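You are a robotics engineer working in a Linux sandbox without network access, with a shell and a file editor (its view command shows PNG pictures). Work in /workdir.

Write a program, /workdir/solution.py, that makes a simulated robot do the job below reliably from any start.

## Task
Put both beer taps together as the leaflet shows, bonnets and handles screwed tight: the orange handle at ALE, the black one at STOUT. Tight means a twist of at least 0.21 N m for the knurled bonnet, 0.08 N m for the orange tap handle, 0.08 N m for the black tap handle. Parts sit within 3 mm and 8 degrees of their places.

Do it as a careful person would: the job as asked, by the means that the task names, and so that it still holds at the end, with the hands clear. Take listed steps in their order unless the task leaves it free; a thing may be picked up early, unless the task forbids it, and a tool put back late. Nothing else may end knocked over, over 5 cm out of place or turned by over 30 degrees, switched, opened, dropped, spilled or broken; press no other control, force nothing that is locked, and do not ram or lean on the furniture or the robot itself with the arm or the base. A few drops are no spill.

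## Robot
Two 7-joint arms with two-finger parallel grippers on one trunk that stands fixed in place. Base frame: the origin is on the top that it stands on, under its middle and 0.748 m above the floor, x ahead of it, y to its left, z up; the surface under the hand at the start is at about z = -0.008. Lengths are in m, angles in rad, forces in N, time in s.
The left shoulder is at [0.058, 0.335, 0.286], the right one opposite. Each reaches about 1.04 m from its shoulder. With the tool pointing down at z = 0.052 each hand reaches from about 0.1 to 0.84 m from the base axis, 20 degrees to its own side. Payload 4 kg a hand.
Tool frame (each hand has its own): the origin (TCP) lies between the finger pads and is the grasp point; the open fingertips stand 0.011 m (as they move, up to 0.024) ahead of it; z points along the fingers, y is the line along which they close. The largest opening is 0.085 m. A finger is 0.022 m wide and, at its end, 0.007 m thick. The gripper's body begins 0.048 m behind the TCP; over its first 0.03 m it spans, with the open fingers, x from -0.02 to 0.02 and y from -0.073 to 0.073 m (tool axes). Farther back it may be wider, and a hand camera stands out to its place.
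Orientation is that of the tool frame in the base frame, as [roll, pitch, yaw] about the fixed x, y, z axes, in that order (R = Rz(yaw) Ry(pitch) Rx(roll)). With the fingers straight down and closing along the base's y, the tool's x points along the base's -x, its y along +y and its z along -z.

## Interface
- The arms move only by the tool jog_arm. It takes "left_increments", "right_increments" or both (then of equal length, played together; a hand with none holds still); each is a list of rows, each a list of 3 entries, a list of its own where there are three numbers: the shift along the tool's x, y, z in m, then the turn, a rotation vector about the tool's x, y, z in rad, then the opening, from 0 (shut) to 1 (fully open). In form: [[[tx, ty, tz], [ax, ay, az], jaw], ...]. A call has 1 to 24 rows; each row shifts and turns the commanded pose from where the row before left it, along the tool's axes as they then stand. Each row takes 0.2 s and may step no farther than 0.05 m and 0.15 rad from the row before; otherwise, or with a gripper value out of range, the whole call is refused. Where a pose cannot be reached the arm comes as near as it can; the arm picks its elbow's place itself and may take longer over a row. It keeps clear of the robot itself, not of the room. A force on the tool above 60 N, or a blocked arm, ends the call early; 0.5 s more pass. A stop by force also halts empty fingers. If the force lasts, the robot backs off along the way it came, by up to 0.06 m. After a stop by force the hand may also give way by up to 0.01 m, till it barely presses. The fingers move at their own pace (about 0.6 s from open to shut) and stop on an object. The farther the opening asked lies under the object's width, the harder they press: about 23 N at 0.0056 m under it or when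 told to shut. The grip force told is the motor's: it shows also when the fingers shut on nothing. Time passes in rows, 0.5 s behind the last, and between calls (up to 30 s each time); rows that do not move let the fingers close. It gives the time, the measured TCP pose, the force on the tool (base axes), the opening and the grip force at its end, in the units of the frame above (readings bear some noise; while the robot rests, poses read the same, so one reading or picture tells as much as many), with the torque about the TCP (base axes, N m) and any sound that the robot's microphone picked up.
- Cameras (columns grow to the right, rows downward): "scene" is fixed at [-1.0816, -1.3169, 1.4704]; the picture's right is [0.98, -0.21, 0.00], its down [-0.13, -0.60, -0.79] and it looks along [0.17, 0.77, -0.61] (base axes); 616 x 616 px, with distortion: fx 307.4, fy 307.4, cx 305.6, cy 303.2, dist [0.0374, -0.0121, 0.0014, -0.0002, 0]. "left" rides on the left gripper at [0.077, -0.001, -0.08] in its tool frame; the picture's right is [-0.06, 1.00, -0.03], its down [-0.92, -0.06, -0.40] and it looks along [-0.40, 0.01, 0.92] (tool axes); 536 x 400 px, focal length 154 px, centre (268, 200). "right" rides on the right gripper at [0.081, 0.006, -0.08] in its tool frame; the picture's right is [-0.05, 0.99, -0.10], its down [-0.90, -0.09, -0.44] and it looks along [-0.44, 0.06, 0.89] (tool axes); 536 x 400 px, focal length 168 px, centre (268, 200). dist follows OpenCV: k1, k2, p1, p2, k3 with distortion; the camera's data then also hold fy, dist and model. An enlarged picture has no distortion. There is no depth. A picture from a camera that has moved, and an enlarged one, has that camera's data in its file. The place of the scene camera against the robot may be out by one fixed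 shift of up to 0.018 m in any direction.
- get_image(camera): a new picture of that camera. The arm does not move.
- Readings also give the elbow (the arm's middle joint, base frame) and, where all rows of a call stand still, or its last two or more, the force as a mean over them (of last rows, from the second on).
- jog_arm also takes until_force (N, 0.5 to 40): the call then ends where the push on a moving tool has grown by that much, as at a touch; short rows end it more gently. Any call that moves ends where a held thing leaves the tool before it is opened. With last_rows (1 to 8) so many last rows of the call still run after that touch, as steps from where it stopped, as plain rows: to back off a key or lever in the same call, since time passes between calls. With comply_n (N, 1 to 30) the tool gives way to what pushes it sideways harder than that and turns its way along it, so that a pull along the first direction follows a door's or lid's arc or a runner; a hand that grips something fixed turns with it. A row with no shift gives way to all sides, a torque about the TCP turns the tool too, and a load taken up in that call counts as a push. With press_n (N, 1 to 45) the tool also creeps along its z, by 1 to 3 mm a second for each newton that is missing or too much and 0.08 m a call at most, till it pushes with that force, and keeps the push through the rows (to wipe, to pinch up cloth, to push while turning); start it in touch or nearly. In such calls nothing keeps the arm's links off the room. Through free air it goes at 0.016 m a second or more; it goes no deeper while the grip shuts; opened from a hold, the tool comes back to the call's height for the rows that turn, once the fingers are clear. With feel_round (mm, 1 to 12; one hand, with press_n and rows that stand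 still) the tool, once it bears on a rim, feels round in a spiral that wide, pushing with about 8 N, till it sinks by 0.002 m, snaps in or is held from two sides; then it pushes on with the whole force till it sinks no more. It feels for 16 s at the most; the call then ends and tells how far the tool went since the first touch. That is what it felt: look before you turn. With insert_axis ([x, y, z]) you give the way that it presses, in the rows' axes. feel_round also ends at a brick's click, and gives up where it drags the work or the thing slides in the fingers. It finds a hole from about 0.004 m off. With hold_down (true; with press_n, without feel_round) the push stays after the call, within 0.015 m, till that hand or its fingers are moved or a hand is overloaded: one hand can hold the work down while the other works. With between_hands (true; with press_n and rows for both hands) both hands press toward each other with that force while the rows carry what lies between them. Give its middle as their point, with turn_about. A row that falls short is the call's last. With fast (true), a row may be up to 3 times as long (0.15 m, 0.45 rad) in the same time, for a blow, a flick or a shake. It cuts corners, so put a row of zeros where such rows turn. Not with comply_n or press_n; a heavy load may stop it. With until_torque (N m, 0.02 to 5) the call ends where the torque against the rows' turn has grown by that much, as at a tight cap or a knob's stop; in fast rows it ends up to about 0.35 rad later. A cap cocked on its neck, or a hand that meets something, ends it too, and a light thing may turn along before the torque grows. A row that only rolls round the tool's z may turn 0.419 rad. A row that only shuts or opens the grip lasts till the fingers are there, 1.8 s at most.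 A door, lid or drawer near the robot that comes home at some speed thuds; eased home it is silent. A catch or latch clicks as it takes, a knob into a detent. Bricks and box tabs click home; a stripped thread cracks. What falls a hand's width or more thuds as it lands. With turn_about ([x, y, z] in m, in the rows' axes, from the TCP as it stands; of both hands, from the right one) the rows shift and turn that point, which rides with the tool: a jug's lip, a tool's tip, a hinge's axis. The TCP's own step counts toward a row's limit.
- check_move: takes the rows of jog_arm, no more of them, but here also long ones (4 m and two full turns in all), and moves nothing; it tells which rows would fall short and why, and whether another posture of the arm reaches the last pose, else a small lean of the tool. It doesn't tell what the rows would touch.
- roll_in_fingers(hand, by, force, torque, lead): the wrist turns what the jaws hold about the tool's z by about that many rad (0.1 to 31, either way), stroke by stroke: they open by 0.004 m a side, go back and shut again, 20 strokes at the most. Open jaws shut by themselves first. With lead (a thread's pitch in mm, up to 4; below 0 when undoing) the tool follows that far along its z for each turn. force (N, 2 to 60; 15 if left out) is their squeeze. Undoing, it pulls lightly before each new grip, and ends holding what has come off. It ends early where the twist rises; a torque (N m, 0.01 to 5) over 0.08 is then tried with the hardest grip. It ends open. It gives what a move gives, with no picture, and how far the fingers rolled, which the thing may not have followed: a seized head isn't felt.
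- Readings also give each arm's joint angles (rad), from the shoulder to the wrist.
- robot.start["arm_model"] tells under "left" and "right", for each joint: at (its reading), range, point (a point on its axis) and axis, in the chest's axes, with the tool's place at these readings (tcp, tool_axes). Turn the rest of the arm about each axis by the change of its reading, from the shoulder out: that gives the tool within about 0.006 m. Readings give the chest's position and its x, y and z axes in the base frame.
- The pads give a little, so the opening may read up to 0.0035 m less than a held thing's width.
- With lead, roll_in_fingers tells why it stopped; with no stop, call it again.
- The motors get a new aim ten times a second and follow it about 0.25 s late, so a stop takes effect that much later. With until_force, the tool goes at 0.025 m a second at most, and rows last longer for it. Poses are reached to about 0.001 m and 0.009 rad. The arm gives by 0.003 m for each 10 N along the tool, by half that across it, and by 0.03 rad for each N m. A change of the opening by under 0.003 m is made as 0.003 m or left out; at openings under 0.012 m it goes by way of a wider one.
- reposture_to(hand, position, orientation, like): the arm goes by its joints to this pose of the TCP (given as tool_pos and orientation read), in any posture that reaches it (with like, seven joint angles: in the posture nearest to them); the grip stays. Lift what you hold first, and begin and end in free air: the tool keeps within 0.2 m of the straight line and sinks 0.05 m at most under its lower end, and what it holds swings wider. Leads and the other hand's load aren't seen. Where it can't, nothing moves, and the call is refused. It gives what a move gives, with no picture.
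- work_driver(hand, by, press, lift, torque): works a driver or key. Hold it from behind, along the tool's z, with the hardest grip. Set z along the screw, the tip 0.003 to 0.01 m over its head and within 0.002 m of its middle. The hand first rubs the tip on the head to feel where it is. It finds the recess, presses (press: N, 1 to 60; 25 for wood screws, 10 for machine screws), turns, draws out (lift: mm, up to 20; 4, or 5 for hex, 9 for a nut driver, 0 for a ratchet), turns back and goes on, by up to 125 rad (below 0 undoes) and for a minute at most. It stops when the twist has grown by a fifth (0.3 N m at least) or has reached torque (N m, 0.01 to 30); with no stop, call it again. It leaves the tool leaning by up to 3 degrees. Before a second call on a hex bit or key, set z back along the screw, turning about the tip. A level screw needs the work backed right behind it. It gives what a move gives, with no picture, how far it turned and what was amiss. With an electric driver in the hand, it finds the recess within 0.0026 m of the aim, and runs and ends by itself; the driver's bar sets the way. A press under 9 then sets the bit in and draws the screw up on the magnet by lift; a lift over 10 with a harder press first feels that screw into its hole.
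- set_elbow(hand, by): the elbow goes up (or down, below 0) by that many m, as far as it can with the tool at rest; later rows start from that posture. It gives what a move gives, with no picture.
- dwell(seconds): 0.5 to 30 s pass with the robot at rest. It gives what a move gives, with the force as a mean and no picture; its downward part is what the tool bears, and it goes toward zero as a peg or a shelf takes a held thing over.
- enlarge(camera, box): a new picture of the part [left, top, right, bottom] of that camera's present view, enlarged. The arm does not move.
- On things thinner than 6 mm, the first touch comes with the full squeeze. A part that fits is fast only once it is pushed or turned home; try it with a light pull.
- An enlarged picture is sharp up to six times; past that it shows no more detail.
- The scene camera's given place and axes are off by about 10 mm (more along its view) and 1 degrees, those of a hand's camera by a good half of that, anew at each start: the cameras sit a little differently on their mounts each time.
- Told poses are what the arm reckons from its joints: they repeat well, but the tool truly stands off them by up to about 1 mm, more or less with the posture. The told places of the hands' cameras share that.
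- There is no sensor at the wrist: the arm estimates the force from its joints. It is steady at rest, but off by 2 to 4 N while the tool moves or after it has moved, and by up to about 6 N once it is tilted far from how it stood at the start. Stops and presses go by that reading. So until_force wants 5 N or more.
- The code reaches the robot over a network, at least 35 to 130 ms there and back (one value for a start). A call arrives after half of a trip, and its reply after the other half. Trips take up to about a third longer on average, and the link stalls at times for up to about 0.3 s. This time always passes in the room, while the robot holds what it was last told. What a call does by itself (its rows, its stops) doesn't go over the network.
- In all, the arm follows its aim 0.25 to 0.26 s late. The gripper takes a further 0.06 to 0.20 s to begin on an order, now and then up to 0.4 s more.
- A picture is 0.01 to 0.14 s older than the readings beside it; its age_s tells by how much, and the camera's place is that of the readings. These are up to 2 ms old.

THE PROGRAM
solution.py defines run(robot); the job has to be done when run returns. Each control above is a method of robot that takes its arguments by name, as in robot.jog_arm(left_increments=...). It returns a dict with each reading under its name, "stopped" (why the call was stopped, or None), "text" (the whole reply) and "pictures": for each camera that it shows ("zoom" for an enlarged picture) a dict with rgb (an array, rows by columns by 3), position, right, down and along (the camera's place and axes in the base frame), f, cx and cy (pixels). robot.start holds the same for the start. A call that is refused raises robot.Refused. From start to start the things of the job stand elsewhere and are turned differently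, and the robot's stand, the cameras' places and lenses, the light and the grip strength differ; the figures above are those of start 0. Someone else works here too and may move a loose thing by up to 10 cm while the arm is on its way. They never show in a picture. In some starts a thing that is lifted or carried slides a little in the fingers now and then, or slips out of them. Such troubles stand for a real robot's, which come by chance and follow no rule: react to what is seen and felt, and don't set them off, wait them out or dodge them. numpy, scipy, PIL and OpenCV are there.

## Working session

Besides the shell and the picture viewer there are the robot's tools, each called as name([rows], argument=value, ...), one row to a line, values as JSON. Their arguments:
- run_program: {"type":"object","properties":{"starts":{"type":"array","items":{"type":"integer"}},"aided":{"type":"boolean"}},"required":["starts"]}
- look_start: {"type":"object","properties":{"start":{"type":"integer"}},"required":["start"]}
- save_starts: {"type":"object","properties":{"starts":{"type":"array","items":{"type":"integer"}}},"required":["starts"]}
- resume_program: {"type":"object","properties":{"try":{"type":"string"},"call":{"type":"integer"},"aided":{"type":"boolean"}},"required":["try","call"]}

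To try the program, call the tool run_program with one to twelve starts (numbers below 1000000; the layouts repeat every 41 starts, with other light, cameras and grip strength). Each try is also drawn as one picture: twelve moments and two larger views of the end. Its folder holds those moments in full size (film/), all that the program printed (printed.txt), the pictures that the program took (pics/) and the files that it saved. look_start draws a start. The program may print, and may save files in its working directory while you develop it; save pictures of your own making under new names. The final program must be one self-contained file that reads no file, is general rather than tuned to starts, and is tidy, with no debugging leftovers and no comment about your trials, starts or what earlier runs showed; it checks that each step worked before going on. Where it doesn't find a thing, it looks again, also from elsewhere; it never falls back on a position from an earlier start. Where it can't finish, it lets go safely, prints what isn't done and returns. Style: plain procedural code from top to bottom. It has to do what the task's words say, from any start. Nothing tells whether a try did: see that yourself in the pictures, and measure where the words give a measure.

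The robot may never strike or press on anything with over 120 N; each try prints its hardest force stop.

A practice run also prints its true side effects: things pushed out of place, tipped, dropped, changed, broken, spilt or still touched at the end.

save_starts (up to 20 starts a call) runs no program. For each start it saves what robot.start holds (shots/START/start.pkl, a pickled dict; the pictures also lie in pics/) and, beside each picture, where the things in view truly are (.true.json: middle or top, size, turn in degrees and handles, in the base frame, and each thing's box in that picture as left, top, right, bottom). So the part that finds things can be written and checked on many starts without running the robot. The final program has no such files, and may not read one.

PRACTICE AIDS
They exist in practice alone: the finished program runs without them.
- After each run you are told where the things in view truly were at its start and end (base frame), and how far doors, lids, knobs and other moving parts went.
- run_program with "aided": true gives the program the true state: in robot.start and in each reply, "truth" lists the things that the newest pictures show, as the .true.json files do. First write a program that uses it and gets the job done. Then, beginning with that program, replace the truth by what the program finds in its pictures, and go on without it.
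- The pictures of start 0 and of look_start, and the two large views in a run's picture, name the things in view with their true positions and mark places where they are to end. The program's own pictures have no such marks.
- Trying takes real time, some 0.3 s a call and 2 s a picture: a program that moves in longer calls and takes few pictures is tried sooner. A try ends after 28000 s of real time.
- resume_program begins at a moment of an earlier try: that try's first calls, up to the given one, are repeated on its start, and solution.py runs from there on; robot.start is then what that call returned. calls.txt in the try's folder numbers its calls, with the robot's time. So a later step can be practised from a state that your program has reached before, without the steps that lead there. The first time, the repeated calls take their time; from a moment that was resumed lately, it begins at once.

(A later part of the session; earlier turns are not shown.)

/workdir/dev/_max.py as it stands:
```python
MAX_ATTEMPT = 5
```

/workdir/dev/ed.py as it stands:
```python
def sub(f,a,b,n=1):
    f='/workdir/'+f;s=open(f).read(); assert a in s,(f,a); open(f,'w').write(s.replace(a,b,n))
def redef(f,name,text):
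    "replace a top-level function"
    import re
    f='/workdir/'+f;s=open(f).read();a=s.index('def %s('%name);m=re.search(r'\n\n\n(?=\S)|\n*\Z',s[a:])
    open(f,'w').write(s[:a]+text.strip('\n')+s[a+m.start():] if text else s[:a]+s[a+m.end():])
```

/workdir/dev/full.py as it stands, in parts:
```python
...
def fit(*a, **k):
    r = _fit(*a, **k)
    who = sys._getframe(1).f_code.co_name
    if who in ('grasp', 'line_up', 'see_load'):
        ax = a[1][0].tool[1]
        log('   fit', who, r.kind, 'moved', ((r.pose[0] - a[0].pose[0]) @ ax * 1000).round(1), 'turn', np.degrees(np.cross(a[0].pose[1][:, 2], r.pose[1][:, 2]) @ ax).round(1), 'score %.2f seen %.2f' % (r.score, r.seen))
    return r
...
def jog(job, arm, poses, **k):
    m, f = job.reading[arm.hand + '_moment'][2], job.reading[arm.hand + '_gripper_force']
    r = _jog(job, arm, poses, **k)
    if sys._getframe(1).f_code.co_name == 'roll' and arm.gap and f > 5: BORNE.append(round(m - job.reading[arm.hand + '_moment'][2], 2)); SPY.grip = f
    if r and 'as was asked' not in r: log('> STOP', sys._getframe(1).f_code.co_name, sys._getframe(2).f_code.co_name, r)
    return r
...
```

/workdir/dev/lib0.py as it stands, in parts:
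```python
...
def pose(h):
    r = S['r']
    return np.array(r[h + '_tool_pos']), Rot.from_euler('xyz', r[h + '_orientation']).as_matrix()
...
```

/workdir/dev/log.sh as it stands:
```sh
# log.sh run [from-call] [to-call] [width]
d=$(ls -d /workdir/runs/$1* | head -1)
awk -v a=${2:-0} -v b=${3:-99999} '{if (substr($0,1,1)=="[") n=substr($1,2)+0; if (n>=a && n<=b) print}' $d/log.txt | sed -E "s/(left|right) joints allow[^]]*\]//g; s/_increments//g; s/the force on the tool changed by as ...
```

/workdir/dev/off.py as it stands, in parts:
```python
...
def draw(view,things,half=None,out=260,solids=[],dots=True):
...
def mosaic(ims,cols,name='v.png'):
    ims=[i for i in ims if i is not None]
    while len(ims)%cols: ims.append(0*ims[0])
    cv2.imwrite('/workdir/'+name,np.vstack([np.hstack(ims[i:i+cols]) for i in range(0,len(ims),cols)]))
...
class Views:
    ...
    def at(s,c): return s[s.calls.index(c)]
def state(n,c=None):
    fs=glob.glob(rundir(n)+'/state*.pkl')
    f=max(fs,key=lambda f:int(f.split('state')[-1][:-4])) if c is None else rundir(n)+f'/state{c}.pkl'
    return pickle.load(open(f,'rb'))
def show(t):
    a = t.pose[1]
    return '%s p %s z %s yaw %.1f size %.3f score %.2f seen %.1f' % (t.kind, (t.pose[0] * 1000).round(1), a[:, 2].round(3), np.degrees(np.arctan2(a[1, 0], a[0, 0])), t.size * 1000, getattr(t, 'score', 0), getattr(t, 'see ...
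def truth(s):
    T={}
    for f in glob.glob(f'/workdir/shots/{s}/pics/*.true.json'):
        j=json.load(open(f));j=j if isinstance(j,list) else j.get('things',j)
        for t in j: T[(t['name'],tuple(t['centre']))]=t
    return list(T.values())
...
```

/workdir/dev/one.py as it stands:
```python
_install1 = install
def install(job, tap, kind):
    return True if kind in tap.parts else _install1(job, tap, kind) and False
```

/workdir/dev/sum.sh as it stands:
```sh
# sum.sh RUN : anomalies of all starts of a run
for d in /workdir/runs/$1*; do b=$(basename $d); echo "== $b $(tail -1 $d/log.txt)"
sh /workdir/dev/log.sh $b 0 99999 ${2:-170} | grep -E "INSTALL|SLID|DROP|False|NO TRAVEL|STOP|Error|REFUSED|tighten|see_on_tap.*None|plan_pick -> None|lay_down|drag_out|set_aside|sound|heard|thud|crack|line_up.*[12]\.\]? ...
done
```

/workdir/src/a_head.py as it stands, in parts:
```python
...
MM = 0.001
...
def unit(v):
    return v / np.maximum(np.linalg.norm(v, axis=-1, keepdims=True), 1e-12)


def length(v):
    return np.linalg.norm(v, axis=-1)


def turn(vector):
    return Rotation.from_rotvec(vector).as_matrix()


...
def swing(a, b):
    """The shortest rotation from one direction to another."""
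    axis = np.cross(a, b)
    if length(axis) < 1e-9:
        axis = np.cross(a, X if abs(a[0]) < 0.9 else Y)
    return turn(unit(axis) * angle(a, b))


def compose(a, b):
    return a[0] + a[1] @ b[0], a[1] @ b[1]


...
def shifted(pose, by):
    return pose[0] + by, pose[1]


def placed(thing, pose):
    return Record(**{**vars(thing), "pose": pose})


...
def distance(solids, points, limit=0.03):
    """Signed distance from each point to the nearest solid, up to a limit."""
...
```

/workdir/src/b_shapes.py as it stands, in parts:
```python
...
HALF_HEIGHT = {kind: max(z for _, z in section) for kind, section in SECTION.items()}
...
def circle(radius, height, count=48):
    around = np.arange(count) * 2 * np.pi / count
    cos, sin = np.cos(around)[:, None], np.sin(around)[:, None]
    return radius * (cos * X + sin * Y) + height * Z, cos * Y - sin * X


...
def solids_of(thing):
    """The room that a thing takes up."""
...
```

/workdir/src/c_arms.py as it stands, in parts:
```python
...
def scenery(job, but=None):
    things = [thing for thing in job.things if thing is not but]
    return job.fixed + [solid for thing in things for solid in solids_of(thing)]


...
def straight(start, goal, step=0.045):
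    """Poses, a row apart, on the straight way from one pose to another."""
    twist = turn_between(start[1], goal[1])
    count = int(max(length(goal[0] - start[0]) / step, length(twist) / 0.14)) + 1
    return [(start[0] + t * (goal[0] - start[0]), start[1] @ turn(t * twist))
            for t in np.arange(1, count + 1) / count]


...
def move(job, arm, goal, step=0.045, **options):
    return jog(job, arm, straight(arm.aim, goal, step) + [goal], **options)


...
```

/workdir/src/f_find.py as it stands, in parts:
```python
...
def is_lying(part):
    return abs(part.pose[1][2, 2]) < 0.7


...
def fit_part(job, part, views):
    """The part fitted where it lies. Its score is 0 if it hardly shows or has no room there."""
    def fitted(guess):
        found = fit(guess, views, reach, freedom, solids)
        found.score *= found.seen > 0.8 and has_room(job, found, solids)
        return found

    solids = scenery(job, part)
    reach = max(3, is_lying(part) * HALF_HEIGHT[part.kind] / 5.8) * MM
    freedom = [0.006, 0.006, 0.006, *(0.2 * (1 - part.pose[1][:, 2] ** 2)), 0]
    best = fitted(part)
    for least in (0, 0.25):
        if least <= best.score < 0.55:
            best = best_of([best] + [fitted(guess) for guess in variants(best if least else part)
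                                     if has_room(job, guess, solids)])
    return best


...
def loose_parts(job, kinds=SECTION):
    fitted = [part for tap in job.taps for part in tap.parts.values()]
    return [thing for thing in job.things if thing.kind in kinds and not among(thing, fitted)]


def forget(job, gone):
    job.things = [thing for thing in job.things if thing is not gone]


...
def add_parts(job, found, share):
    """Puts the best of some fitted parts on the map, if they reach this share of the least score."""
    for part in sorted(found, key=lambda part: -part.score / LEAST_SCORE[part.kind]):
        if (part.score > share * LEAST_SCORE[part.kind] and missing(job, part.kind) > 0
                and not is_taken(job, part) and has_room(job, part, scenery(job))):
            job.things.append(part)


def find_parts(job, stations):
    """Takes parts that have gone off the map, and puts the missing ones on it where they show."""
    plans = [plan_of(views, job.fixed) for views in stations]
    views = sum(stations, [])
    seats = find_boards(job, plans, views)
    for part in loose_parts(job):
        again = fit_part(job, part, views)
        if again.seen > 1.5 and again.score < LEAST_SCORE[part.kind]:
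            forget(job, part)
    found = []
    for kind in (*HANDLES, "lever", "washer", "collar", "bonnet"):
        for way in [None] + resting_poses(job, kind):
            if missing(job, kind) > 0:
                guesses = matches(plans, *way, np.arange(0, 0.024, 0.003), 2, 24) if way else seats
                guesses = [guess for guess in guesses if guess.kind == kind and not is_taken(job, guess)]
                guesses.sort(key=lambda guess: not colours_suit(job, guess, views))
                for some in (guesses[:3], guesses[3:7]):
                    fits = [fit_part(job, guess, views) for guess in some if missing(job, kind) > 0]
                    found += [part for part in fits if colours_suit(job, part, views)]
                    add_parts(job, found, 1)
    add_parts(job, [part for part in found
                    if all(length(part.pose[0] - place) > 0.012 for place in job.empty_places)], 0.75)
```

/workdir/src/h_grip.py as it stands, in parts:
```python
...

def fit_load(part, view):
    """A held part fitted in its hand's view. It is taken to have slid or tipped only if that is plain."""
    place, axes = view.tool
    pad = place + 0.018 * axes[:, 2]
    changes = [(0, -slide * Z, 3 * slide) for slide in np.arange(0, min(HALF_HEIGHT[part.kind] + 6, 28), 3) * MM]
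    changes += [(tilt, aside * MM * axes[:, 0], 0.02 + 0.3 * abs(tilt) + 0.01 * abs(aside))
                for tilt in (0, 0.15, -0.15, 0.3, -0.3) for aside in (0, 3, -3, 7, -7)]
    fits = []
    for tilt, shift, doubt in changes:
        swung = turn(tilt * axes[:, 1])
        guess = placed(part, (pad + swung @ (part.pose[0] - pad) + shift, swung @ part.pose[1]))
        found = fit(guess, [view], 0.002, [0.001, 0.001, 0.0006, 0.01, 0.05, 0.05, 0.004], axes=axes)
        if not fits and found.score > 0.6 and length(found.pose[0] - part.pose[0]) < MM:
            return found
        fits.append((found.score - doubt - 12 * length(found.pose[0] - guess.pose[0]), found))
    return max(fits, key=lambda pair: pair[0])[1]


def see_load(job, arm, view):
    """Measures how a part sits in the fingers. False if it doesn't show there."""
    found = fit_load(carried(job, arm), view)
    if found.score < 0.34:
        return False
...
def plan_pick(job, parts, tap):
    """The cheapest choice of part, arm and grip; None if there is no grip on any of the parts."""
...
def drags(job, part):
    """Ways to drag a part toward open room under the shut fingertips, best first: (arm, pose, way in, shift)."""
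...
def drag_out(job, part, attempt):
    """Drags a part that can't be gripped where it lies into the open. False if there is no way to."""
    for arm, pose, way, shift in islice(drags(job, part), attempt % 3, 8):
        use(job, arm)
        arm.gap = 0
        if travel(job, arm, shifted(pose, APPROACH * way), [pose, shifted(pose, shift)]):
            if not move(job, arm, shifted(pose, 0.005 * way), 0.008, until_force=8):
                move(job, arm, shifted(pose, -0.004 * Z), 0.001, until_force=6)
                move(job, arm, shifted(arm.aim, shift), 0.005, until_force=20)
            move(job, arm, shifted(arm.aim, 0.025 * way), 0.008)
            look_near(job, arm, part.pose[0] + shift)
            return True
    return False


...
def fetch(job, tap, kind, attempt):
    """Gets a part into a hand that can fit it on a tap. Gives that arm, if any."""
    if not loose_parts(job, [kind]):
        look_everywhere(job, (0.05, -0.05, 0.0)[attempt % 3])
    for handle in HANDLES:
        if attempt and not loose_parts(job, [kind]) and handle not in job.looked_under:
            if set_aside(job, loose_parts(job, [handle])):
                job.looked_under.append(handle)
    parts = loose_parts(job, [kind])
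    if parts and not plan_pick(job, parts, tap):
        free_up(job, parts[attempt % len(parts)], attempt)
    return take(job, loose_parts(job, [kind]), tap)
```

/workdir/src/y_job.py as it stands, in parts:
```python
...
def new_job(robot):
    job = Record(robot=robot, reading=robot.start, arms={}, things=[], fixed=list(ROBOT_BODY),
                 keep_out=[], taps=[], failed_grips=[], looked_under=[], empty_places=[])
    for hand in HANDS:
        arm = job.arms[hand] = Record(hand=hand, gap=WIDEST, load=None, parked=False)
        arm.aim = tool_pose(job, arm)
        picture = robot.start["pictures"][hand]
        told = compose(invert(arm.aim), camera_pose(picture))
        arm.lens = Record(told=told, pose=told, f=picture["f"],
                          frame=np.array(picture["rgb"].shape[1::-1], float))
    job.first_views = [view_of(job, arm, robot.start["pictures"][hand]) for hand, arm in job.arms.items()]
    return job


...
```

View /workdir/v.png

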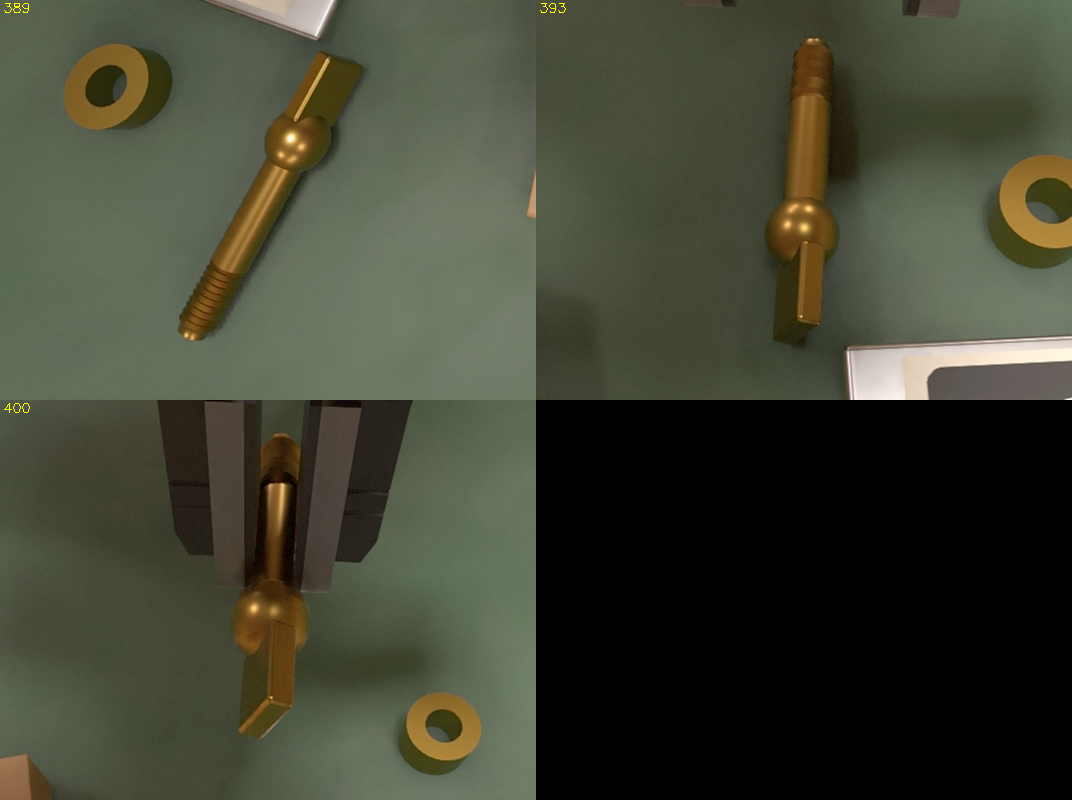

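```bash
cd /workdir/dev && cat > q1.py <<'E'
from off import *
V=Views('030_start46');job=state('030_start46')
print([show(t) for t in job.things if t.kind=='lever'])
v1,v2,v3,v4=[V.at(c) for c in (386,389,393,400)]
job.things=[t for t in job.things if t.kind!='lever']
z=unit(np.array([-0.998,0.02,-0.057]))
ims=[]
for spin in np.arange(0,3.14,0.4):
    p=Record(kind='lever',size=job.size,pose=(np.array([202.4,-79.5,-4.7])*MM,swing(Z,z)@turn(spin*Z)))
    f=fit(p,[v1,v2],0.005,[0.006,0.006,0.006,0.3,0.3,0.3,0],scenery(job))
    print('%.1f'%spin,show(f),f.pose[1][:,0])
    if spin==0 or f.score>best.score: best=f
ims=[draw(v,[best],out=350) for v in (v1,v2,v3)]
b=placed(best,shifted(best.pose,np.array([0.0007,-0.0002,0.0549])))
f=fit_load(b,v4);print(show(f));ims.append(draw(v4,[f],out=350))
mosaic(ims,4)
E
python3 q1.py
```

```text
['lever p [305.5 108.   87. ] z [-0.003  0.001  1.   ] yaw 5.0 size 1.029 score 0.69 seen 1.0', 'lever p [ 133.  -170.8   -5.5] z [-0.825  0.562 -0.051] yaw 64.2 size 1.029 score 0.61 seen 6.3']
0.0 lever p [202.3 -79.5  -5.7] z [-0.994  0.034 -0.103] yaw 102.6 size 1.029 score 0.49 seen 2.0 [-0.0831  0.3725  0.9243]
0.4 lever p [202.4 -79.4  -5.3] z [-0.995  0.035 -0.098] yaw 101.7 size 1.029 score 0.50 seen 2.0 [-0.0778  0.3759  0.9234]
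0.8 lever p [202.5 -79.2  -6.2] z [-0.999  0.026 -0.045] yaw 91.6 size 1.029 score 0.47 seen 2.0 [-0.0177  0.6436  0.7652]
1.2 lever p [202.5 -79.3  -6.2] z [-0.996  0.024 -0.083] yaw 92.1 size 1.029 score 0.44 seen 2.0 [-0.0298  0.8043  0.5935]
1.6 lever p [202.6 -79.2  -6. ] z [-0.996  0.028 -0.083] yaw 88.7 size 1.029 score 0.44 seen 2.0 [0.0228 0.9978 0.0627]
2.0 lever p [202.6 -79.4  -6.5] z [-0.998  0.03  -0.062] yaw 88.1 size 1.029 score 0.42 seen 2.0 [ 0.0329  0.9987 -0.0402]
2.4 lever p [202.5 -79.3  -6.3] z [-0.998  0.029 -0.055] yaw 82.2 size 1.029 score 0.41 seen 2.0 [ 0.0624  0.4562 -0.8877]
2.8 lever p [202.3 -79.4  -6.9] z [-0.999  0.035 -0.031] yaw -66.0 size 1.029 score 0.44 seen 2.0 [ 0.0287 -0.0644 -0.9975]
lever p [201.8 -79.6  50. ] z [-0.996  0.028 -0.08 ] yaw 99.5 size 1.029 score 0.61 seen 0.8
```

View /workdir/v.png

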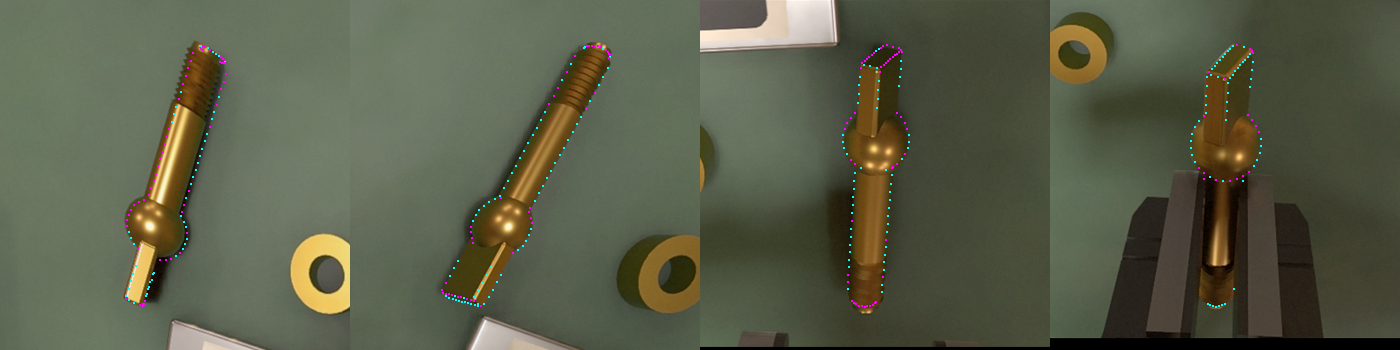

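```bash
cd /workdir/dev && cat ed.py && cat > e.py <<'E'
from ed import *
sub('h_grip', '''                move(job, arm, shifted(arm.aim, shift), 0.005, until_force=20)
''', '''                down = dict(press_n=7, insert_axis=(-Z @ arm.aim[1]).tolist())
                jog(job, arm, [arm.aim] * 4 + straight(arm.aim, shifted(arm.aim, shift), 0.005), **down)
''')
sub('f_find', '''    freedom = [0.006, 0.006, 0.006, *(0.2 * (1 - part.pose[1][:, 2] ** 2)), 0]
''', '''    freedom = [0.006, 0.006, 0.006, 0.2, 0.2, 0.2 * is_lying(part), 0]
''')
redef('h_grip', '''def fit_load(part, view):
    """A held part fitted in its hand's view. It is taken to have slid or tipped only if that is plain."""
    place, axes = view.tool
    pad = place + 0.018 * axes[:, 2]
    across = abs(part.pose[1][:, 2] @ axes[:, 0]) > 0.8
    guesses = [(shifted(part.pose, -slide * Z), 3 * slide)
               for slide in np.arange(0, min(HALF_HEIGHT[part.kind] + 6, 28), 3) * MM]
    for tilt, aside in product((0, 0.15, -0.15, 0.3, -0.3), (0, 3, -3, 7, -7)):
        swung = pad + aside * MM * axes[:, 0], turn(tilt * axes[:, 1])
        guesses.append((compose(swung, shifted(part.pose, -pad)), 0.02 + 0.3 * abs(tilt) + 0.01 * abs(aside)))
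    if across and part.kind == "lever":
        guesses += [((part.pose[0], part.pose[1] @ turn(spin * Z)), 0.02) for spin in np.arange(1, 8) * np.pi / 8]
    freedom = [0.001, 0.001, 0.0006, 0.2 if across else 0.01, 0.05, 0.05, 0.004]
    fits = []
    for pose, doubt in guesses:
        found = fit(placed(part, pose), [view], 0.002, freedom, axes=axes)
        moved = length(found.pose[0] - pose[0])
        if not fits and found.score > 0.6 and moved < MM:
            return found
        fits.append((found.score - doubt - 12 * moved, found))
    return max(fits, key=lambda pair: pair[0])[1]
''')
E
python3 e.py; cat qsurvey.py qfind.py par.sh; cat qstuck.py | head -40
```

```text
def sub(f,a,b,n=1):
    f='/workdir/'+f;s=open(f).read(); assert a in s,(f,a); open(f,'w').write(s.replace(a,b,n))
def redef(f,name,text):
    "replace a top-level function"
    import re
    f='/workdir/'+f;s=open(f).read();a=s.index('def %s('%name);m=re.search(r'\n\n\n(?=\S)|\n*\Z',s[a:])
    open(f,'w').write(s[:a]+text.strip('\n')+s[a+m.start():] if text else s[:a]+s[a+m.end():])
# find_parts on the first survey of full runs, against the layouts' truth
from off import *
R=[os.path.basename(d) for a in sys.argv[2:] for d in sorted(glob.glob('/workdir/runs/%s*'%a))]
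for r in R[int(sys.argv[1])::2]:
    c=min(int(f.split('state')[-1][:-4]) for f in glob.glob(rundir(r)+'/state*.pkl'));job=state(r,c);V=Views(r)
    g={}
    for i,d in enumerate(V.V):
        if d['call']<=c: g.setdefault(tuple(d['tool'][0].round(3)),[]).append(i)
    st=[];idx=[i for i,d in enumerate(V.V) if d['call']<=c]
    for i in idx:
        if st and V.calls[i]==V.calls[st[-1][-1]]+1: st[-1].append(i)
        else: st.append([i])
    st=[[V[i] for i in s] for s in st if len(s)==4]
    old=job.things;job.things=[];job.empty_places=[];t0=time.time()
    find_parts(job,st);o=[]
    for p in job.things:
        if p.kind=='board': continue
        q=min([q for q in old if q.kind==p.kind] or old,key=lambda q:length(q.pose[0]-p.pose[0]));d=1000*length(q.pose[0]-p.pose[0]);a=np.degrees(angle(q.pose[1][:,2],p.pose[1][:,2]))
        o.append('%s%.2f'%(p.kind[:2],p.score)+(' <d%.0f a%.0f was %.2f p %s>'%(d,a,q.score,(p.pose[0]*1000).round()) if d>2 or a>4 else ''))
    print(r,len(job.things),'%.0fs'%(time.time()-t0),' '.join(o).replace('0.','.'),flush=True)
from off import *
for r in RUNS[int(sys.argv[1])::2]:
    V,job,T=dataset(r)
    job.size=size=job.things[0].size;job.table=tz=job.things[0].pose[0][2]-PLATE*size
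    job.stand,job.leaflet=job.things
    job.fixed=ROBOT_BODY+solids_of(job.stand)+solids_of(job.leaflet);job.things=[];job.taps=[];job.empty_places=[]
    t0=time.time()
    find_parts(job,[[V.at(c) for c in cs] for cs in job.stations[1:]])
    o=[];t1=time.time()
    for p in job.things:
        if p.kind=='board': continue
        t,calls=min(job.close,key=lambda c:length(p.pose[0]-c[0]['centre']))
        f=fit_part(job,p,[V.at(c) for c in calls])
        o.append('%s%s %.2f>%.2f e%.1f t%.0f'%(p.kind[:2],'' if p.kind.split()[0] in t['name'] else '!!!',p.score,f.score,1000*length(f.pose[0]-t['centre']),np.degrees(angle(f.pose[1][:,2],Z))-t['tilt']))
        p.pose=f.pose
    print(r[9:],len(job.things),round(t1-t0),'|'.join(o).replace('0.','.'))
    pickle.dump(job,open('/workdir/dev/map_%s.pkl'%r[9:],'wb'))
# par.sh script args: run halves 0 and 1 in parallel
cd /workdir/dev; export OMP_NUM_THREADS=1 OPENBLAS_NUM_THREADS=1; s=$1; shift
python3 $s 0 "$@" > /tmp/o0 2>&1 & python3 $s 1 "$@" > /tmp/o1 2>&1; wait; cat /tmp/o0 /tmp/o1
from off import *
CASES=[('029_start45','collar'),('029_start46','lever'),('029_start47','lever'),('029_start48','washer'),('029_start63','washer')]
if __name__=='__main__':
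  ims=[]
  for r,kind in CASES+[('029_start77','collar')]:
    job=state(r);V=Views(r)
    parts=loose_parts(job,[kind])
    p=parts[0].pose[0] if parts else np.array([.482,-.098,0])
    for q in parts: print(r,show(q),'in stand',(compose(invert(job.stand.pose),q.pose)[0]/job.size).round(0))
    n=0
    for i in range(len(V)-1,0,-1):
        d=V.V[i];v=Record(**d,image=np.zeros((400,536)))
        if in_picture(v,project(v,p),30) and not hidden(job.fixed+d['blockers'],eye_of(v)[0],p[None])[0] and length(eye_of(v)[0]-p)>.28:
            ims.append(crop(V[i],p,0.09,250,'%s %d'%(r[9:],d['call'])));n+=1
            if n==2: break
    ims+=[ims[-1]*0]*(2-n)
  mosaic(ims[::2]+ims[1::2],6)Traceback (most recent call last):
  File "/workdir/dev/e.py", line 2, in <module>
    sub('h_grip', '''                move(job, arm, shifted(arm.aim, shift), 0.005, until_force=20)
    ~~~^^^^^^^^^^^^^^^^^^^^^^^^^^^^^^^^^^^^^^^^^^^^^^^^^^^^^^^^^^^^^^^^^^^^^^^^^^^^^^^^^^^^^^^^^^^^
    ''', '''                down = dict(press_n=7, insert_axis=(-Z @ arm.aim[1]).tolist())
    ^^^^^^^^^^^^^^^^^^^^^^^^^^^^^^^^^^^^^^^^^^^^^^^^^^^^^^^^^^^^^^^^^^^^^^^^^^^^^^^^^^^^^^
                    jog(job, arm, [arm.aim] * 4 + straight(arm.aim, shifted(arm.aim, shift), 0.005), **down)
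                    ^^^^^^^^^^^^^^^^^^^^^^^^^^^^^^^^^^^^^^^^^^^^^^^^^^^^^^^^^^^^^^^^^^^^^^^^^^^^^^^^^^^^^^^^
    ''')
    ^^^^
  File "/workdir/dev/ed.py", line 2, in sub
    f='/workdir/'+f;s=open(f).read(); assert a in s,(f,a); open(f,'w').write(s.replace(a,b,n))
                      ~~~~^^^
FileNotFoundError: [Errno 2] No such file or directory: '/workdir/h_grip'
```

```bash
cd /workdir/dev && sed -i "s/sub('h_grip'/sub('src\/h_grip.py'/; s/sub('f_find'/sub('src\/f_find.py'/; s/redef('h_grip', /redef('src\/h_grip.py', 'fit_load', /" e.py && cat >> e.py <<'E'
sub('src/f_find.py', '''    add_parts(job, [part for part in found
                    if all(length(part.pose[0] - place) > 0.012 for place in job.empty_places)], 0.75)
''', '''    if not loose_parts(job, [job.wanted]):
        add_parts(job, [part for part in found if part.kind == job.wanted
                        and all(length(part.pose[0] - place) > 0.012 for place in job.empty_places)], 0.75)
''')
sub('src/h_grip.py', '''    if not loose_parts(job, [kind]):
        look_everywhere''', '''    job.wanted = kind
    if not loose_parts(job, [kind]):
        look_everywhere''')
sub('src/y_job.py', 'empty_places=[])', 'empty_places=[], wanted=None)')
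E
python3 e.py; sed -i 's/job.empty_places=\[\]/job.empty_places=[];job.wanted=None/' qsurvey.py qfind.py; cat spy.py | sed -n 1,200p | grep -n "state\|STATE" ; time sh par.sh qsurvey.py 027 028 029
```

```text
45:    pickle.dump(strip(job, {}), open('state%d.pkl' % SPY.calls, 'wb')); log('CHECKPOINT', SPY.calls, name)
55:        if 'STATE' in globals():
58:            STATE_CALL, job = min([(c, pickle.loads(zlib.decompress(base64.b64decode(s)))) for c, s in STATE], key=lambda p: sum(length(np.subtract(p[1].reading[h + '_tool_pos'], robot.start[h + '_tool_pos'])) for h in HANDS))
59:            job.robot = robot; vars(job).setdefault('empty_places', []); SPY.calls = STATE_CALL
027_start1 11 28s or.63 bl.53 le.76 le.64 wa.90 wa.77 co.85 bo.77 bo.65
027_start29 11 36s or.60 bl.55 le.54 le.53 wa.77 wa.76 co.72 bo.69 bo.56
027_start39 12 19s or.57 bl.66 le.63 le.54 wa.80 wa.68 co.82 co.78 bo.72 bo.67
028_start131 11 33s or.58 <d6 a10 was .34 p [ 288. -208.   22.]> bl.49 le.70 le.59 wa.86 wa.75 co.66 bo.57 bo.56
028_start43 12 22s or.60 <d8 a13 was .40 p [ 33. -377.   19.]> bl.64 le.64 le.54 wa.90 wa.75 co.76 co.72 bo.68 bo.48
028_start60 12 18s or.62 bl.62 le.61 le.57 wa.82 wa.77 co.80 co.78 bo.75 bo.73
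028_start73 12 22s or.61 bl.62 le.65 le.55 wa.79 wa.78 co.72 co.72 bo.71 bo.69
029_start45 12 23s or.68 bl.62 <d2 a3 was .36 p [448. 201.  12.]> le.65 le.62 wa.79 wa.78 co.77 co.76 bo.72 bo.71
029_start47 12 20s or.66 bl.61 le.66 le.60 wa.83 wa.78 co.84 co.81 bo.71 bo.68
029_start63 12 19s or.77 bl.56 le.62 le.54 wa.87 wa.75 co.81 co.63 bo.73 bo.60
027_start2 12 17s or.67 bl.66 le.70 le.67 wa.90 wa.82 co.84 co.82 bo.69 bo.60
027_start30 12 22s or.67 bl.57 <d125 a98 was .73 p [288. 128.  19.]> le.67 le.60 wa.88 wa.66 co.76 co.73 bo.60 bo.56
027_start8 12 16s or.60 <d10 a10 was .33 p [ 287. -208.   24.]> bl.56 le.74 <d2 a3 was .61 p [283. 372.  36.]> le.67 wa.78 wa.77 co.82 co.82 bo.63 bo.58
028_start162 12 21s or.58 bl.66 le.61 le.61 wa.80 wa.67 co.84 co.77 bo.77 bo.72
028_start44 12 21s or.59 bl.55 le.62 le.57 wa.76 wa.73 co.67 co.66 bo.69 bo.67
028_start61 12 20s or.66 bl.63 le.64 le.62 wa.82 wa.78 co.82 co.70 bo.77 bo.74
028_start78 12 16s or.62 bl.68 le.78 le.65 wa.89 wa.83 co.86 co.82 bo.75 bo.73
029_start46 12 22s or.66 bl.65 le.63 le.60 wa.81 wa.79 co.78 co.76 bo.75 bo.70
029_start48 12 19s or.68 bl.59 le.66 le.64 wa.84 wa.81 co.83 co.77 bo.82 bo.77
029_start77 12 19s or.66 bl.61 <d10 a16 was .40 p [ 306. -258.   13.]> le.61 le.59 wa.80 wa.78 co.78 co.77 bo.75 bo.70
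real	4m3.975s
user	7m12.770s
sys	0m5.351s
```

```bash
cd /workdir/dev && python3 -c "
from off import *
for t in truth(30):
    if 'handle' in t['name']: print(t['name'],t['centre'])
"; cd /workdir; sh dev/build.sh dev/spy.py dev/_state.py dev/full.py dev/one.py dev/_max.py
```

```text
orange tap handle [0.417, -0.306, 0.008]
black tap handle [0.287, 0.128, 0.019]
1991 solution.py
```

resume_program(try="029_start46", call=176)

```text
start 46: the program ran to its end; ended at 381 s after 86 calls; force stops 0; side effects: none; picture: runs/032_start46/film.png
truly, at the start (base frame, m): tap lever middle [0.339, 0.38, 0.028], turned 111.0 degrees; bearing washer middle [0.278, 0.367, 0.019], turned 94.0 degrees; brass collar middle [0.272, 0.222, -0.005], turned 35.0 degrees; tap lever middle [0.321, -0.155, 0.028], turned 103.0 degrees; bearing washer middle [0.259, -0.159, 0.019], turned -92.0 degrees; brass collar middle [0.207, -0.035, -0.005], turned -36.0 degrees; knurled bonnet middle [0.157, 0.309, -0.001], turned 6.0 degrees; orange tap handle middle [0.289, -0.335, 0.002], turned -98.0 degrees; knurled bonnet middle [0.23, -0.27, -0.001], turned -55.0 degrees; black tap handle middle [0.367, 0.281, 0.021], turned 55.0 degrees; tap leaflet middle [0.579, 0.0, 0.124], turned -72.0 degrees; drying board middle [0.327, 0.326, 0.005], turned -69.0 degrees; drying board middle [0.302, -0.207, 0.005], turned -77.0 degrees
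truly, at the end (base frame, m): tap lever middle [0.306, 0.108, 0.087], turned 98.0 degrees; bearing washer middle [0.278, 0.367, 0.019], turned 94.0 degrees; brass collar middle [0.272, 0.222, -0.005], turned 35.0 degrees; tap lever middle [0.316, -0.011, 0.087], turned 93.0 degrees; bearing washer middle [0.259, -0.159, 0.019], turned -86.0 degrees; brass collar middle [0.207, -0.035, -0.005], turned -36.0 degrees; knurled bonnet middle [0.157, 0.309, -0.001], turned 6.0 degrees; orange tap handle middle [0.289, -0.335, 0.002], turned -98.0 degrees; knurled bonnet middle [0.23, -0.27, -0.001], turned -55.0 degrees; black tap handle middle [0.367, 0.281, 0.021], turned 55.0 degrees; drying board middle [0.302, -0.207, 0.005], turned -77.0 degrees
Not done at ALE: washer, bonnet, collar, handle.
Not done at STOUT: washer, bonnet, collar, handle.
```

resume_program(try="029_start45", call=536)

```text
start 45: the program ran to its end; ended at 987 s after 69 calls; force stops 0; side effects: none; picture: runs/033_start45/film.png
truly, at the start (base frame, m): tap lever middle [0.352, 0.292, 0.025], turned -47.0 degrees; bearing washer middle [0.308, 0.256, 0.017], turned 122.0 degrees; brass collar middle [0.282, 0.029, 0.0], turned -162.0 degrees; tap lever middle [0.306, -0.183, 0.025], turned 112.0 degrees; bearing washer middle [0.251, -0.196, 0.017], turned -51.0 degrees; brass collar middle [0.415, -0.212, -0.005], turned 17.0 degrees; knurled bonnet middle [0.358, 0.228, 0.015], turned 152.0 degrees; orange tap handle middle [0.369, -0.321, 0.011], turned -28.0 degrees; knurled bonnet middle [0.277, -0.298, 0.015], turned -67.0 degrees; black tap handle middle [0.448, 0.2, 0.013], turned -13.0 degrees; tap leaflet middle [0.549, -0.059, 0.115],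 turned -81.0 degrees; drying board middle [0.364, 0.243, 0.004], turned -42.0 degrees; drying board middle [0.296, -0.232, 0.004], turned -68.0 degrees
truly, at the end (base frame, m): tap lever middle [0.316, 0.09, 0.078], turned -87.0 degrees; bearing washer middle [0.321, -0.017, 0.076], turned 74.0 degrees; brass collar middle [0.316, 0.09, 0.086], turned -151.0 degrees; tap lever middle [0.321, -0.017, 0.078], turned -87.0 degrees; brass collar middle [0.321, -0.018, 0.086], turned -61.0 degrees; knurled bonnet middle [0.317, 0.09, 0.074], turned 78.0 degrees; orange tap handle middle [0.369, -0.322, 0.011], turned -28.0 degrees; knurled bonnet middle [0.321, -0.018, 0.074], turned -86.0 degrees; black tap handle middle [0.448, 0.2, 0.013], turned -13.0 degrees; drying board middle [0.364, 0.243, 0.004], turned -42.0 degrees
Not done at ALE: handle.
Not done at STOUT: handle.
```

resume_program(try="029_start47", call=183)

```text
start 47: the program ran to its end; ended at 534 s after 182 calls; force stops 0; side effects: none; picture: runs/034_start47/film.png
truly, at the start (base frame, m): tap lever middle [0.303, 0.216, 0.03], turned 80.0 degrees; bearing washer middle [0.241, 0.237, 0.021], turned 82.0 degrees; brass collar middle [0.115, 0.074, -0.004], turned -7.0 degrees; tap lever middle [0.336, -0.288, 0.03], turned 81.0 degrees; bearing washer middle [0.274, -0.268, 0.021], turned -96.0 degrees; brass collar middle [0.199, -0.437, -0.004], turned 179.0 degrees; knurled bonnet middle [0.283, 0.289, 0.0], turned -60.0 degrees; orange tap handle middle [0.423, -0.381, 0.004], turned 174.0 degrees; knurled bonnet middle [0.273, -0.218, 0.0], turned -115.0 degrees; black tap handle middle [0.35, 0.104, 0.013], turned -83.0 degrees; tap leaflet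 middle [0.54, -0.081, 0.124], turned -88.0 degrees; drying board middle [0.263, 0.173, 0.007], turned -100.0 degrees; drying board middle [0.297, -0.331, 0.007], turned -99.0 degrees
truly, at the end (base frame, m): tap lever middle [0.231, -0.019, 0.091], turned 95.0 degrees; tap lever middle [0.358, -0.089, -0.003], turned -134.0 degrees; bearing washer middle [0.274, -0.268, 0.021], turned -96.0 degrees; knurled bonnet middle [0.283, 0.289, 0.0], turned -60.0 degrees; orange tap handle middle [0.423, -0.381, 0.004], turned 174.0 degrees; knurled bonnet middle [0.273, -0.218, 0.0], turned -115.0 degrees; black tap handle middle [0.35, 0.104, 0.013], turned -83.0 degrees; tap leaflet middle [0.54, -0.081, 0.124], turned -88.0 degrees; drying board middle [0.297, -0.331, 0.007], turned -99.0 degrees; drying board middle [0.263, 0.173, 0.007], turned -100.0 degrees
RuntimeError: too many attempts
```

resume_program(try="029_start63", call=299)

```text
start 63: the program ran to its end; ended at 487 s after 64 calls; force stops 0; side effects: none; picture: runs/035_start63/film.png
truly, at the start (base frame, m): tap lever middle [0.354, -0.301, 0.031], turned -77.0 degrees; bearing washer middle [0.417, -0.297, 0.022], turned 103.0 degrees; brass collar middle [0.273, -0.017, 0.003], turned 130.0 degrees; brass collar middle [0.208, -0.242, -0.002], turned -79.0 degrees; knurled bonnet middle [0.397, -0.256, 0.02], turned 64.0 degrees; orange tap handle middle [0.378, -0.444, 0.005], turned -87.0 degrees; knurled bonnet middle [0.213, -0.193, 0.002], turned 99.0 degrees; black tap handle middle [0.41, 0.13, 0.005], turned 168.0 degrees; tap leaflet middle [0.625, 0.121, 0.136], turned -99.0 degrees; drying board middle [0.373, -0.249, 0.008], turned 103.0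 degrees
truly, at the end (base frame, m): bearing washer middle [0.316, 0.069, 0.089], turned 147.0 degrees; tap lever middle [0.313, -0.051, 0.09], turned -93.0 degrees; bearing washer middle [0.313, -0.051, 0.089], turned -68.0 degrees; knurled bonnet middle [0.397, -0.256, 0.02], turned 64.0 degrees; orange tap handle middle [0.378, -0.444, 0.005], turned -87.0 degrees; black tap handle middle [0.088, -0.176, 0.005], turned 93.0 degrees; drying board middle [0.22, 0.293, 0.008], turned 120.0 degrees; tap leaflet middle [0.625, 0.121, 0.136], turned -99.0 degrees
Not done at ALE: bonnet, collar, handle.
Not done at STOUT: bonnet, collar, handle.
```

resume_program(try="029_start77", call=948)

```text
start 77: the program ran to its end; ended at 1651 s after 143 calls; force stops 0; side effects: none; picture: runs/036_start77/film.png
truly, at the start (base frame, m): tap lever middle [0.232, -0.386, 0.025], turned -94.0 degrees; bearing washer middle [0.287, -0.399, 0.017], turned -103.0 degrees; brass collar middle [0.419, -0.119, -0.004], turned -164.0 degrees; tap lever middle [0.367, 0.124, 0.025], turned -78.0 degrees; bearing washer middle [0.423, 0.126, 0.017], turned -72.0 degrees; brass collar middle [0.367, -0.257, -0.004], turned 54.0 degrees; knurled bonnet middle [0.19, 0.264, -0.001], turned 141.0 degrees; orange tap handle middle [0.202, -0.349, 0.017], turned 109.0 degrees; knurled bonnet middle [0.155, -0.248, -0.001], turned -17.0 degrees; black tap handle middle [0.306, -0.257, 0.013], turned 54.0 degrees; drying board middle [0.263, -0.347, 0.005], turned 86.0 degrees; tap leaflet middle [0.605, -0.053, 0.119], turned -106.0 degrees; drying board middle [0.386, 0.17, 0.005], turned 102.0 degrees
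truly, at the end (base frame, m): tap lever middle [0.296, -0.078, 0.078], turned 87.0 degrees; bearing washer middle [0.303, 0.029, 0.077], turned -34.0 degrees; brass collar middle [0.482, -0.098, 0.0], turned -144.0 degrees; tap lever middle [0.303, 0.029, 0.078], turned -92.0 degrees; bearing washer middle [0.296, -0.077, 0.077], turned 108.0 degrees; brass collar middle [0.303, 0.03, 0.087], turned 73.0 degrees; knurled bonnet middle [0.296, -0.078, 0.074], turned -14.0 degrees; orange tap handle middle [0.202, -0.349, 0.017], turned 109.0 degrees; knurled bonnet middle [0.302, 0.029, 0.074], turned -97.0 degrees; black tap handle middle [0.306, -0.256, 0.013], turned 54.0 degrees; tap leaflet middle [0.605, -0.053, 0.119], turned -106.0 degrees; drying board middle [0.386, 0.17, 0.005], turned 102.0 degrees; drying board middle [0.263, -0.346, 0.005], turned 86.0 degrees
RuntimeError: too many attempts
```

```bash
cd /workdir; for r in 032 033 034 035 036; do sh dev/sum.sh $r; done
```

```text
== 032_start46 [262 381 cpu18] CHECKPOINT 262 end
  #INSTALL STOUT
[176 0] > plan_pick -> None 
[186 262] > plan_pick -> None 
[211 289] > drag_out <lever p [264.8 -77.3 -5.5] z [-0.997 0.013 -0.083] score 0.42 seen 4.4> 0 -> True 
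[232 330] > fit_load -> <lever p [239. -89.3 51.2] z [-0.997 0.029 -0.075] score 0.58 seen 0.8> moved [-2.7 -0. -1.1] turn 8 SLID

== 033_start45 [605 986 cpu26] CHECKPOINT 605 end
  #INSTALL STOUT
[536 0] > plan_pick -> None 
[546 898] > plan_pick -> None 
[571 936] > drag_out <collar p [338.5 41.3 -1.5] z [0. 0. 1.] score 0.78 seen 3.6> 0 -> True 

== 034_start47 [365 534 cpu74] CHECKPOINT 365 end
  #INSTALL STOUT
[183 0] > plan_pick -> None 
[193 273] > plan_pick -> None 
[218 303] > drag_out <lever p [362.8 -64.1 -3.8] z [-0.387 0.918 -0.085] score 0.62 seen 4.1> 0 -> True 
[218 303] > plan_pick -> None 
[225 318] > plan_pick -> None 
[250 346] > drag_out <lever p [359.5 -60.3 -5.1] z [-0.434 0.899 -0.05 ] score 0.62 seen 4.1> 1 -> True 
[250 346] > plan_pick -> None 
[256 363] > plan_pick -> None 
[286 404] > drag_out <lever p [350.9 -90. -4.5] z [-0.44 0.893 -0.094] score 0.58 seen 5.0> 2 -> True 
[286 404] > plan_pick -> None 
[296 430] > plan_pick -> None 
[322 462] > drag_out <lever p [ 356.7 -111.8 -4.4] z [-0.47 0.878 -0.092] score 0.58 seen 4.0> 3 -> True 
[322 462] > plan_pick -> None 
[329 480] > plan_pick -> None 
[353 509] > drag_out <lever p [ 354. -100.1 -3.1] z [-0.524 0.847 -0.091] score 0.57 seen 5.1> 4 -> True 
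[353 509] > plan_pick -> None 
[365 534] > plan_pick -> None 
[365 534] > set_aside [1] -> False 
[365 534] > plan_pick -> None 
 return True if kind in tap.parts else _install1(job, tap, kind) and False
RuntimeError: too many attempts

== 035_start63 [363 487 cpu16] CHECKPOINT 363 end
  #INSTALL STOUT
[299 0] > plan_pick -> None 
[305 403] > plan_pick -> None 
[330 432] > drag_out <washer p [347.3 112.5 1.4] z [-0.135 0.029 0.99 ] score 0.79 seen 5.0> 0 -> True 

== 036_start77 [1091 1651 cpu138] CHECKPOINT 1091 end
  #INSTALL STOUT
[989 1456] > plan_pick -> None 
[1014 1504] > inspect left <collar p [243.9 27.3 1.5] z [-0.053 -0.998 0.031] score 0.43 seen 5.3> -> False 
[1043 1546] > inspect right <collar p [ 320.3 -249.4 23.5] z [ 0.992 -0.129 0.012] score 0.75 seen 0.8> -> False 
[1067 1574] > inspect right <collar p [247.5 17.3 12.6] z [0.045 0.845 0.532] score 0.56 seen 1.0> -> False 
[1067 1574] > plan_pick -> None 
[1073 1590] > plan_pick -> None 
[1073 1590] > drag_out <collar p [481.6 -98.4 -1.1] z [-0.597 0.802 -0.003] score 0.60 seen 1.0> 2 -> False 
[1073 1590] > plan_pick -> None 
[1073 1590] > set_aside [1] -> False 
[1073 1590] > plan_pick -> None 
[1079 1611] > plan_pick -> None 
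[1079 1611] > drag_out <collar p [481.6 -98.3 -1.2] z [-0.598 0.802 -0.005] score 0.60 seen 1.0> 3 -> False 
[1079 1611] > plan_pick -> None 
[1079 1611] > set_aside [1] -> False 
[1079 1611] > plan_pick -> None 
[1085 1631] > plan_pick -> None 
[1085 1631] > drag_out <collar p [481.5 -98.4 -1.3] z [-0.598 0.802 -0.005] score 0.60 seen 1.0> 4 -> False 
[1085 1631] > plan_pick -> None 
[1085 1631] > set_aside [1] -> False 
[1085 1631] > plan_pick -> None 
[1091 1651] > plan_pick -> None 
[1091 1651] > drag_out <collar p [481.5 -98.4 -1.4] z [-0.597 0.802 -0.004] score 0.60 seen 1.0> 5 -> False 
[1091 1651] > plan_pick -> None 
[1091 1651] > set_aside [1] -> False 
[1091 1651] > plan_pick -> None 
 return True if kind in tap.parts else _install1(job, tap, kind) and False
RuntimeError: too many attempts
```

```bash
cd /workdir/dev && cat > q1.py <<'E'
from off import *
ims=[]
for r,kind in (('034_start47','lever'),('036_start77','collar')):
    job=state(r);p=loose_parts(job,[kind])[0]
    xs=np.arange(0.05,0.65,0.001);ys=np.arange(0.3,-0.45,-0.001)
    im=np.zeros((len(xs),len(ys),3),np.uint8)
    for z,c in ((0.003,(90,90,90)),(0.03,(140,140,140)),(0.08,(200,200,200)),(0.15,(255,255,255))):
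        P=xs[::-1,None,None]*X+ys[None,:,None]*Y+(job.table+z)*Z
        im[distance(scenery(job,p),P)<0]=c
    P=xs[::-1,None,None]*X+ys[None,:,None]*Y+p.pose[0][2]*Z
    im[distance(solids_of(p),P)<0]=(0,0,255)
    ims.append(im)
mosaic(ims,2)
E
python3 q1.py
```

```text
(no output)
```

View /workdir/v.png

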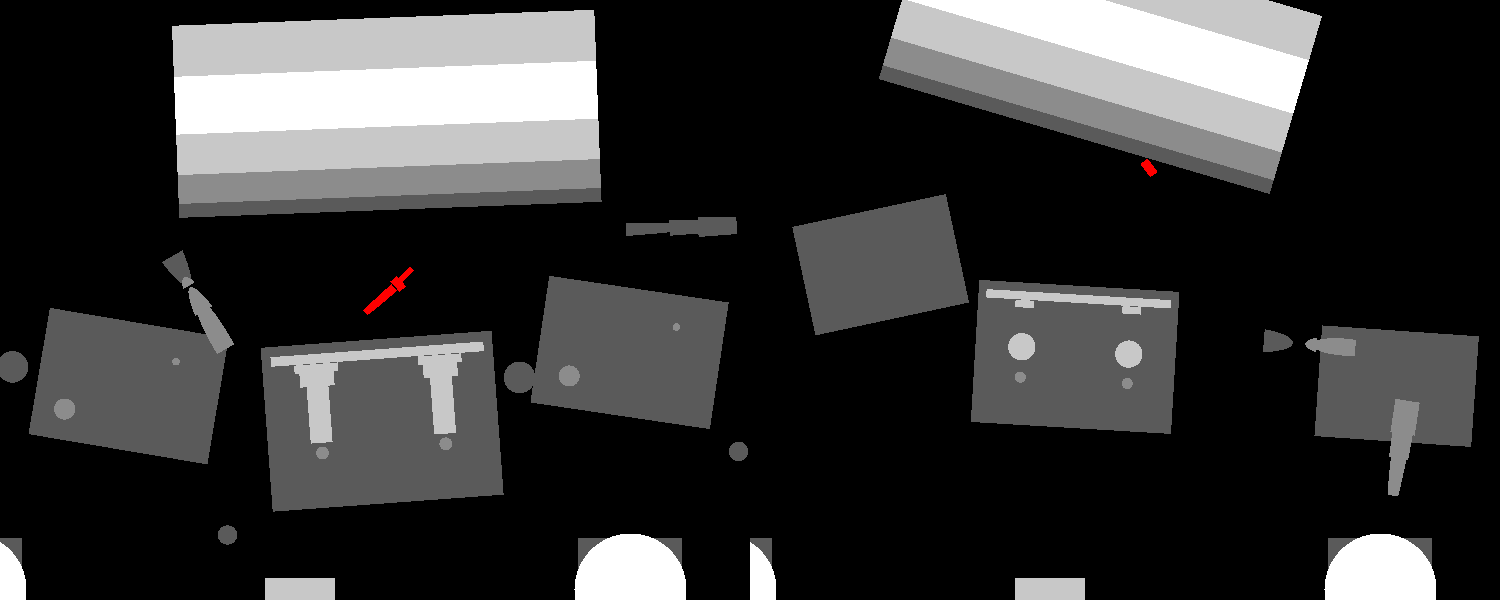

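```bash
cd /workdir/dev && cat > q1.py <<'E'
from off import *
for r,kind in (('034_start47','lever'),('029_start47','lever'),('036_start77','collar')):
    job=state(r);p=loose_parts(job,[kind])[0];t0=time.time()
    forget(job,p)
    for far in (0.02,0.04,0.07,0.11):
        o=''
        for s in circle(far,0,12)[0]:
            o+='#' if plan_pick(job,[placed(p,shifted(p.pose,s))],None) else '.'
        print(r,far,o,'%.0f'%(time.time()-t0),flush=True)
    job.things.append(p)
    for ko in (job.keep_out,job.keep_out[:2]):
        job.keep_out=ko
        print([(a.hand,(s*1000).round()[:2],pose[1][:,2].round(1)) for a,pose,w,s in islice(drags(job,p),4)])
E
python3 q1.py
```

```text
034_start47 0.02 ###.#.....## 5
034_start47 0.04 .###.....### 10
034_start47 0.07 ..##.....##. 16
034_start47 0.11 ...#.....#.. 22
[('right', array([15., 26.]), array([-0.2,  0.1, -1. ])), ('right', array([15., 26.]), array([-0.2,  0.1, -1. ])), ('left', array([15., 26.]), array([-0.2,  0.1, -1. ])), ('left', array([15., 26.]), array([-0.2,  0.1, -1. ]))]
[('right', array([26., 15.]), array([ 0.,  0., -1.])), ('right', array([26., 15.]), array([ 0.,  0., -1.])), ('left', array([26., 15.]), array([ 0.,  0., -1.])), ('left', array([26., 15.]), array([ 0.,  0., -1.]))]
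029_start47 0.02 #........... 10
029_start47 0.04 ..#......... 18
029_start47 0.07 ............ 24
029_start47 0.11 ...#.....#.. 31
[('right', array([ 0., 60.]), array([-0.1,  0.2, -1. ])), ('right', array([ 0., 60.]), array([-0.1,  0.2, -1. ])), ('left', array([ 0., 60.]), array([-0.1,  0.2, -1. ])), ('left', array([ 0., 60.]), array([-0.1,  0.2, -1. ]))]
[('right', array([15., 26.]), array([ 0.,  0., -1.])), ('right', array([15., 26.]), array([ 0.,  0., -1.])), ('left', array([15., 26.]), array([ 0.,  0., -1.])), ('left', array([15., 26.]), array([ 0.,  0., -1.]))]
036_start77 0.02 ............ 4
036_start77 0.04 ............ 8
036_start77 0.07 ............ 11
036_start77 0.11 ...#........ 14
[]
[('right', array([-52.,  30.]), array([ 0.,  0., -1.])), ('right', array([-52.,  30.]), array([ 0.,  0., -1.])), ('left', array([-52.,  30.]), array([ 0.,  0., -1.])), ('left', array([-52.,  30.]), array([ 0.,  0., -1.]))]
```

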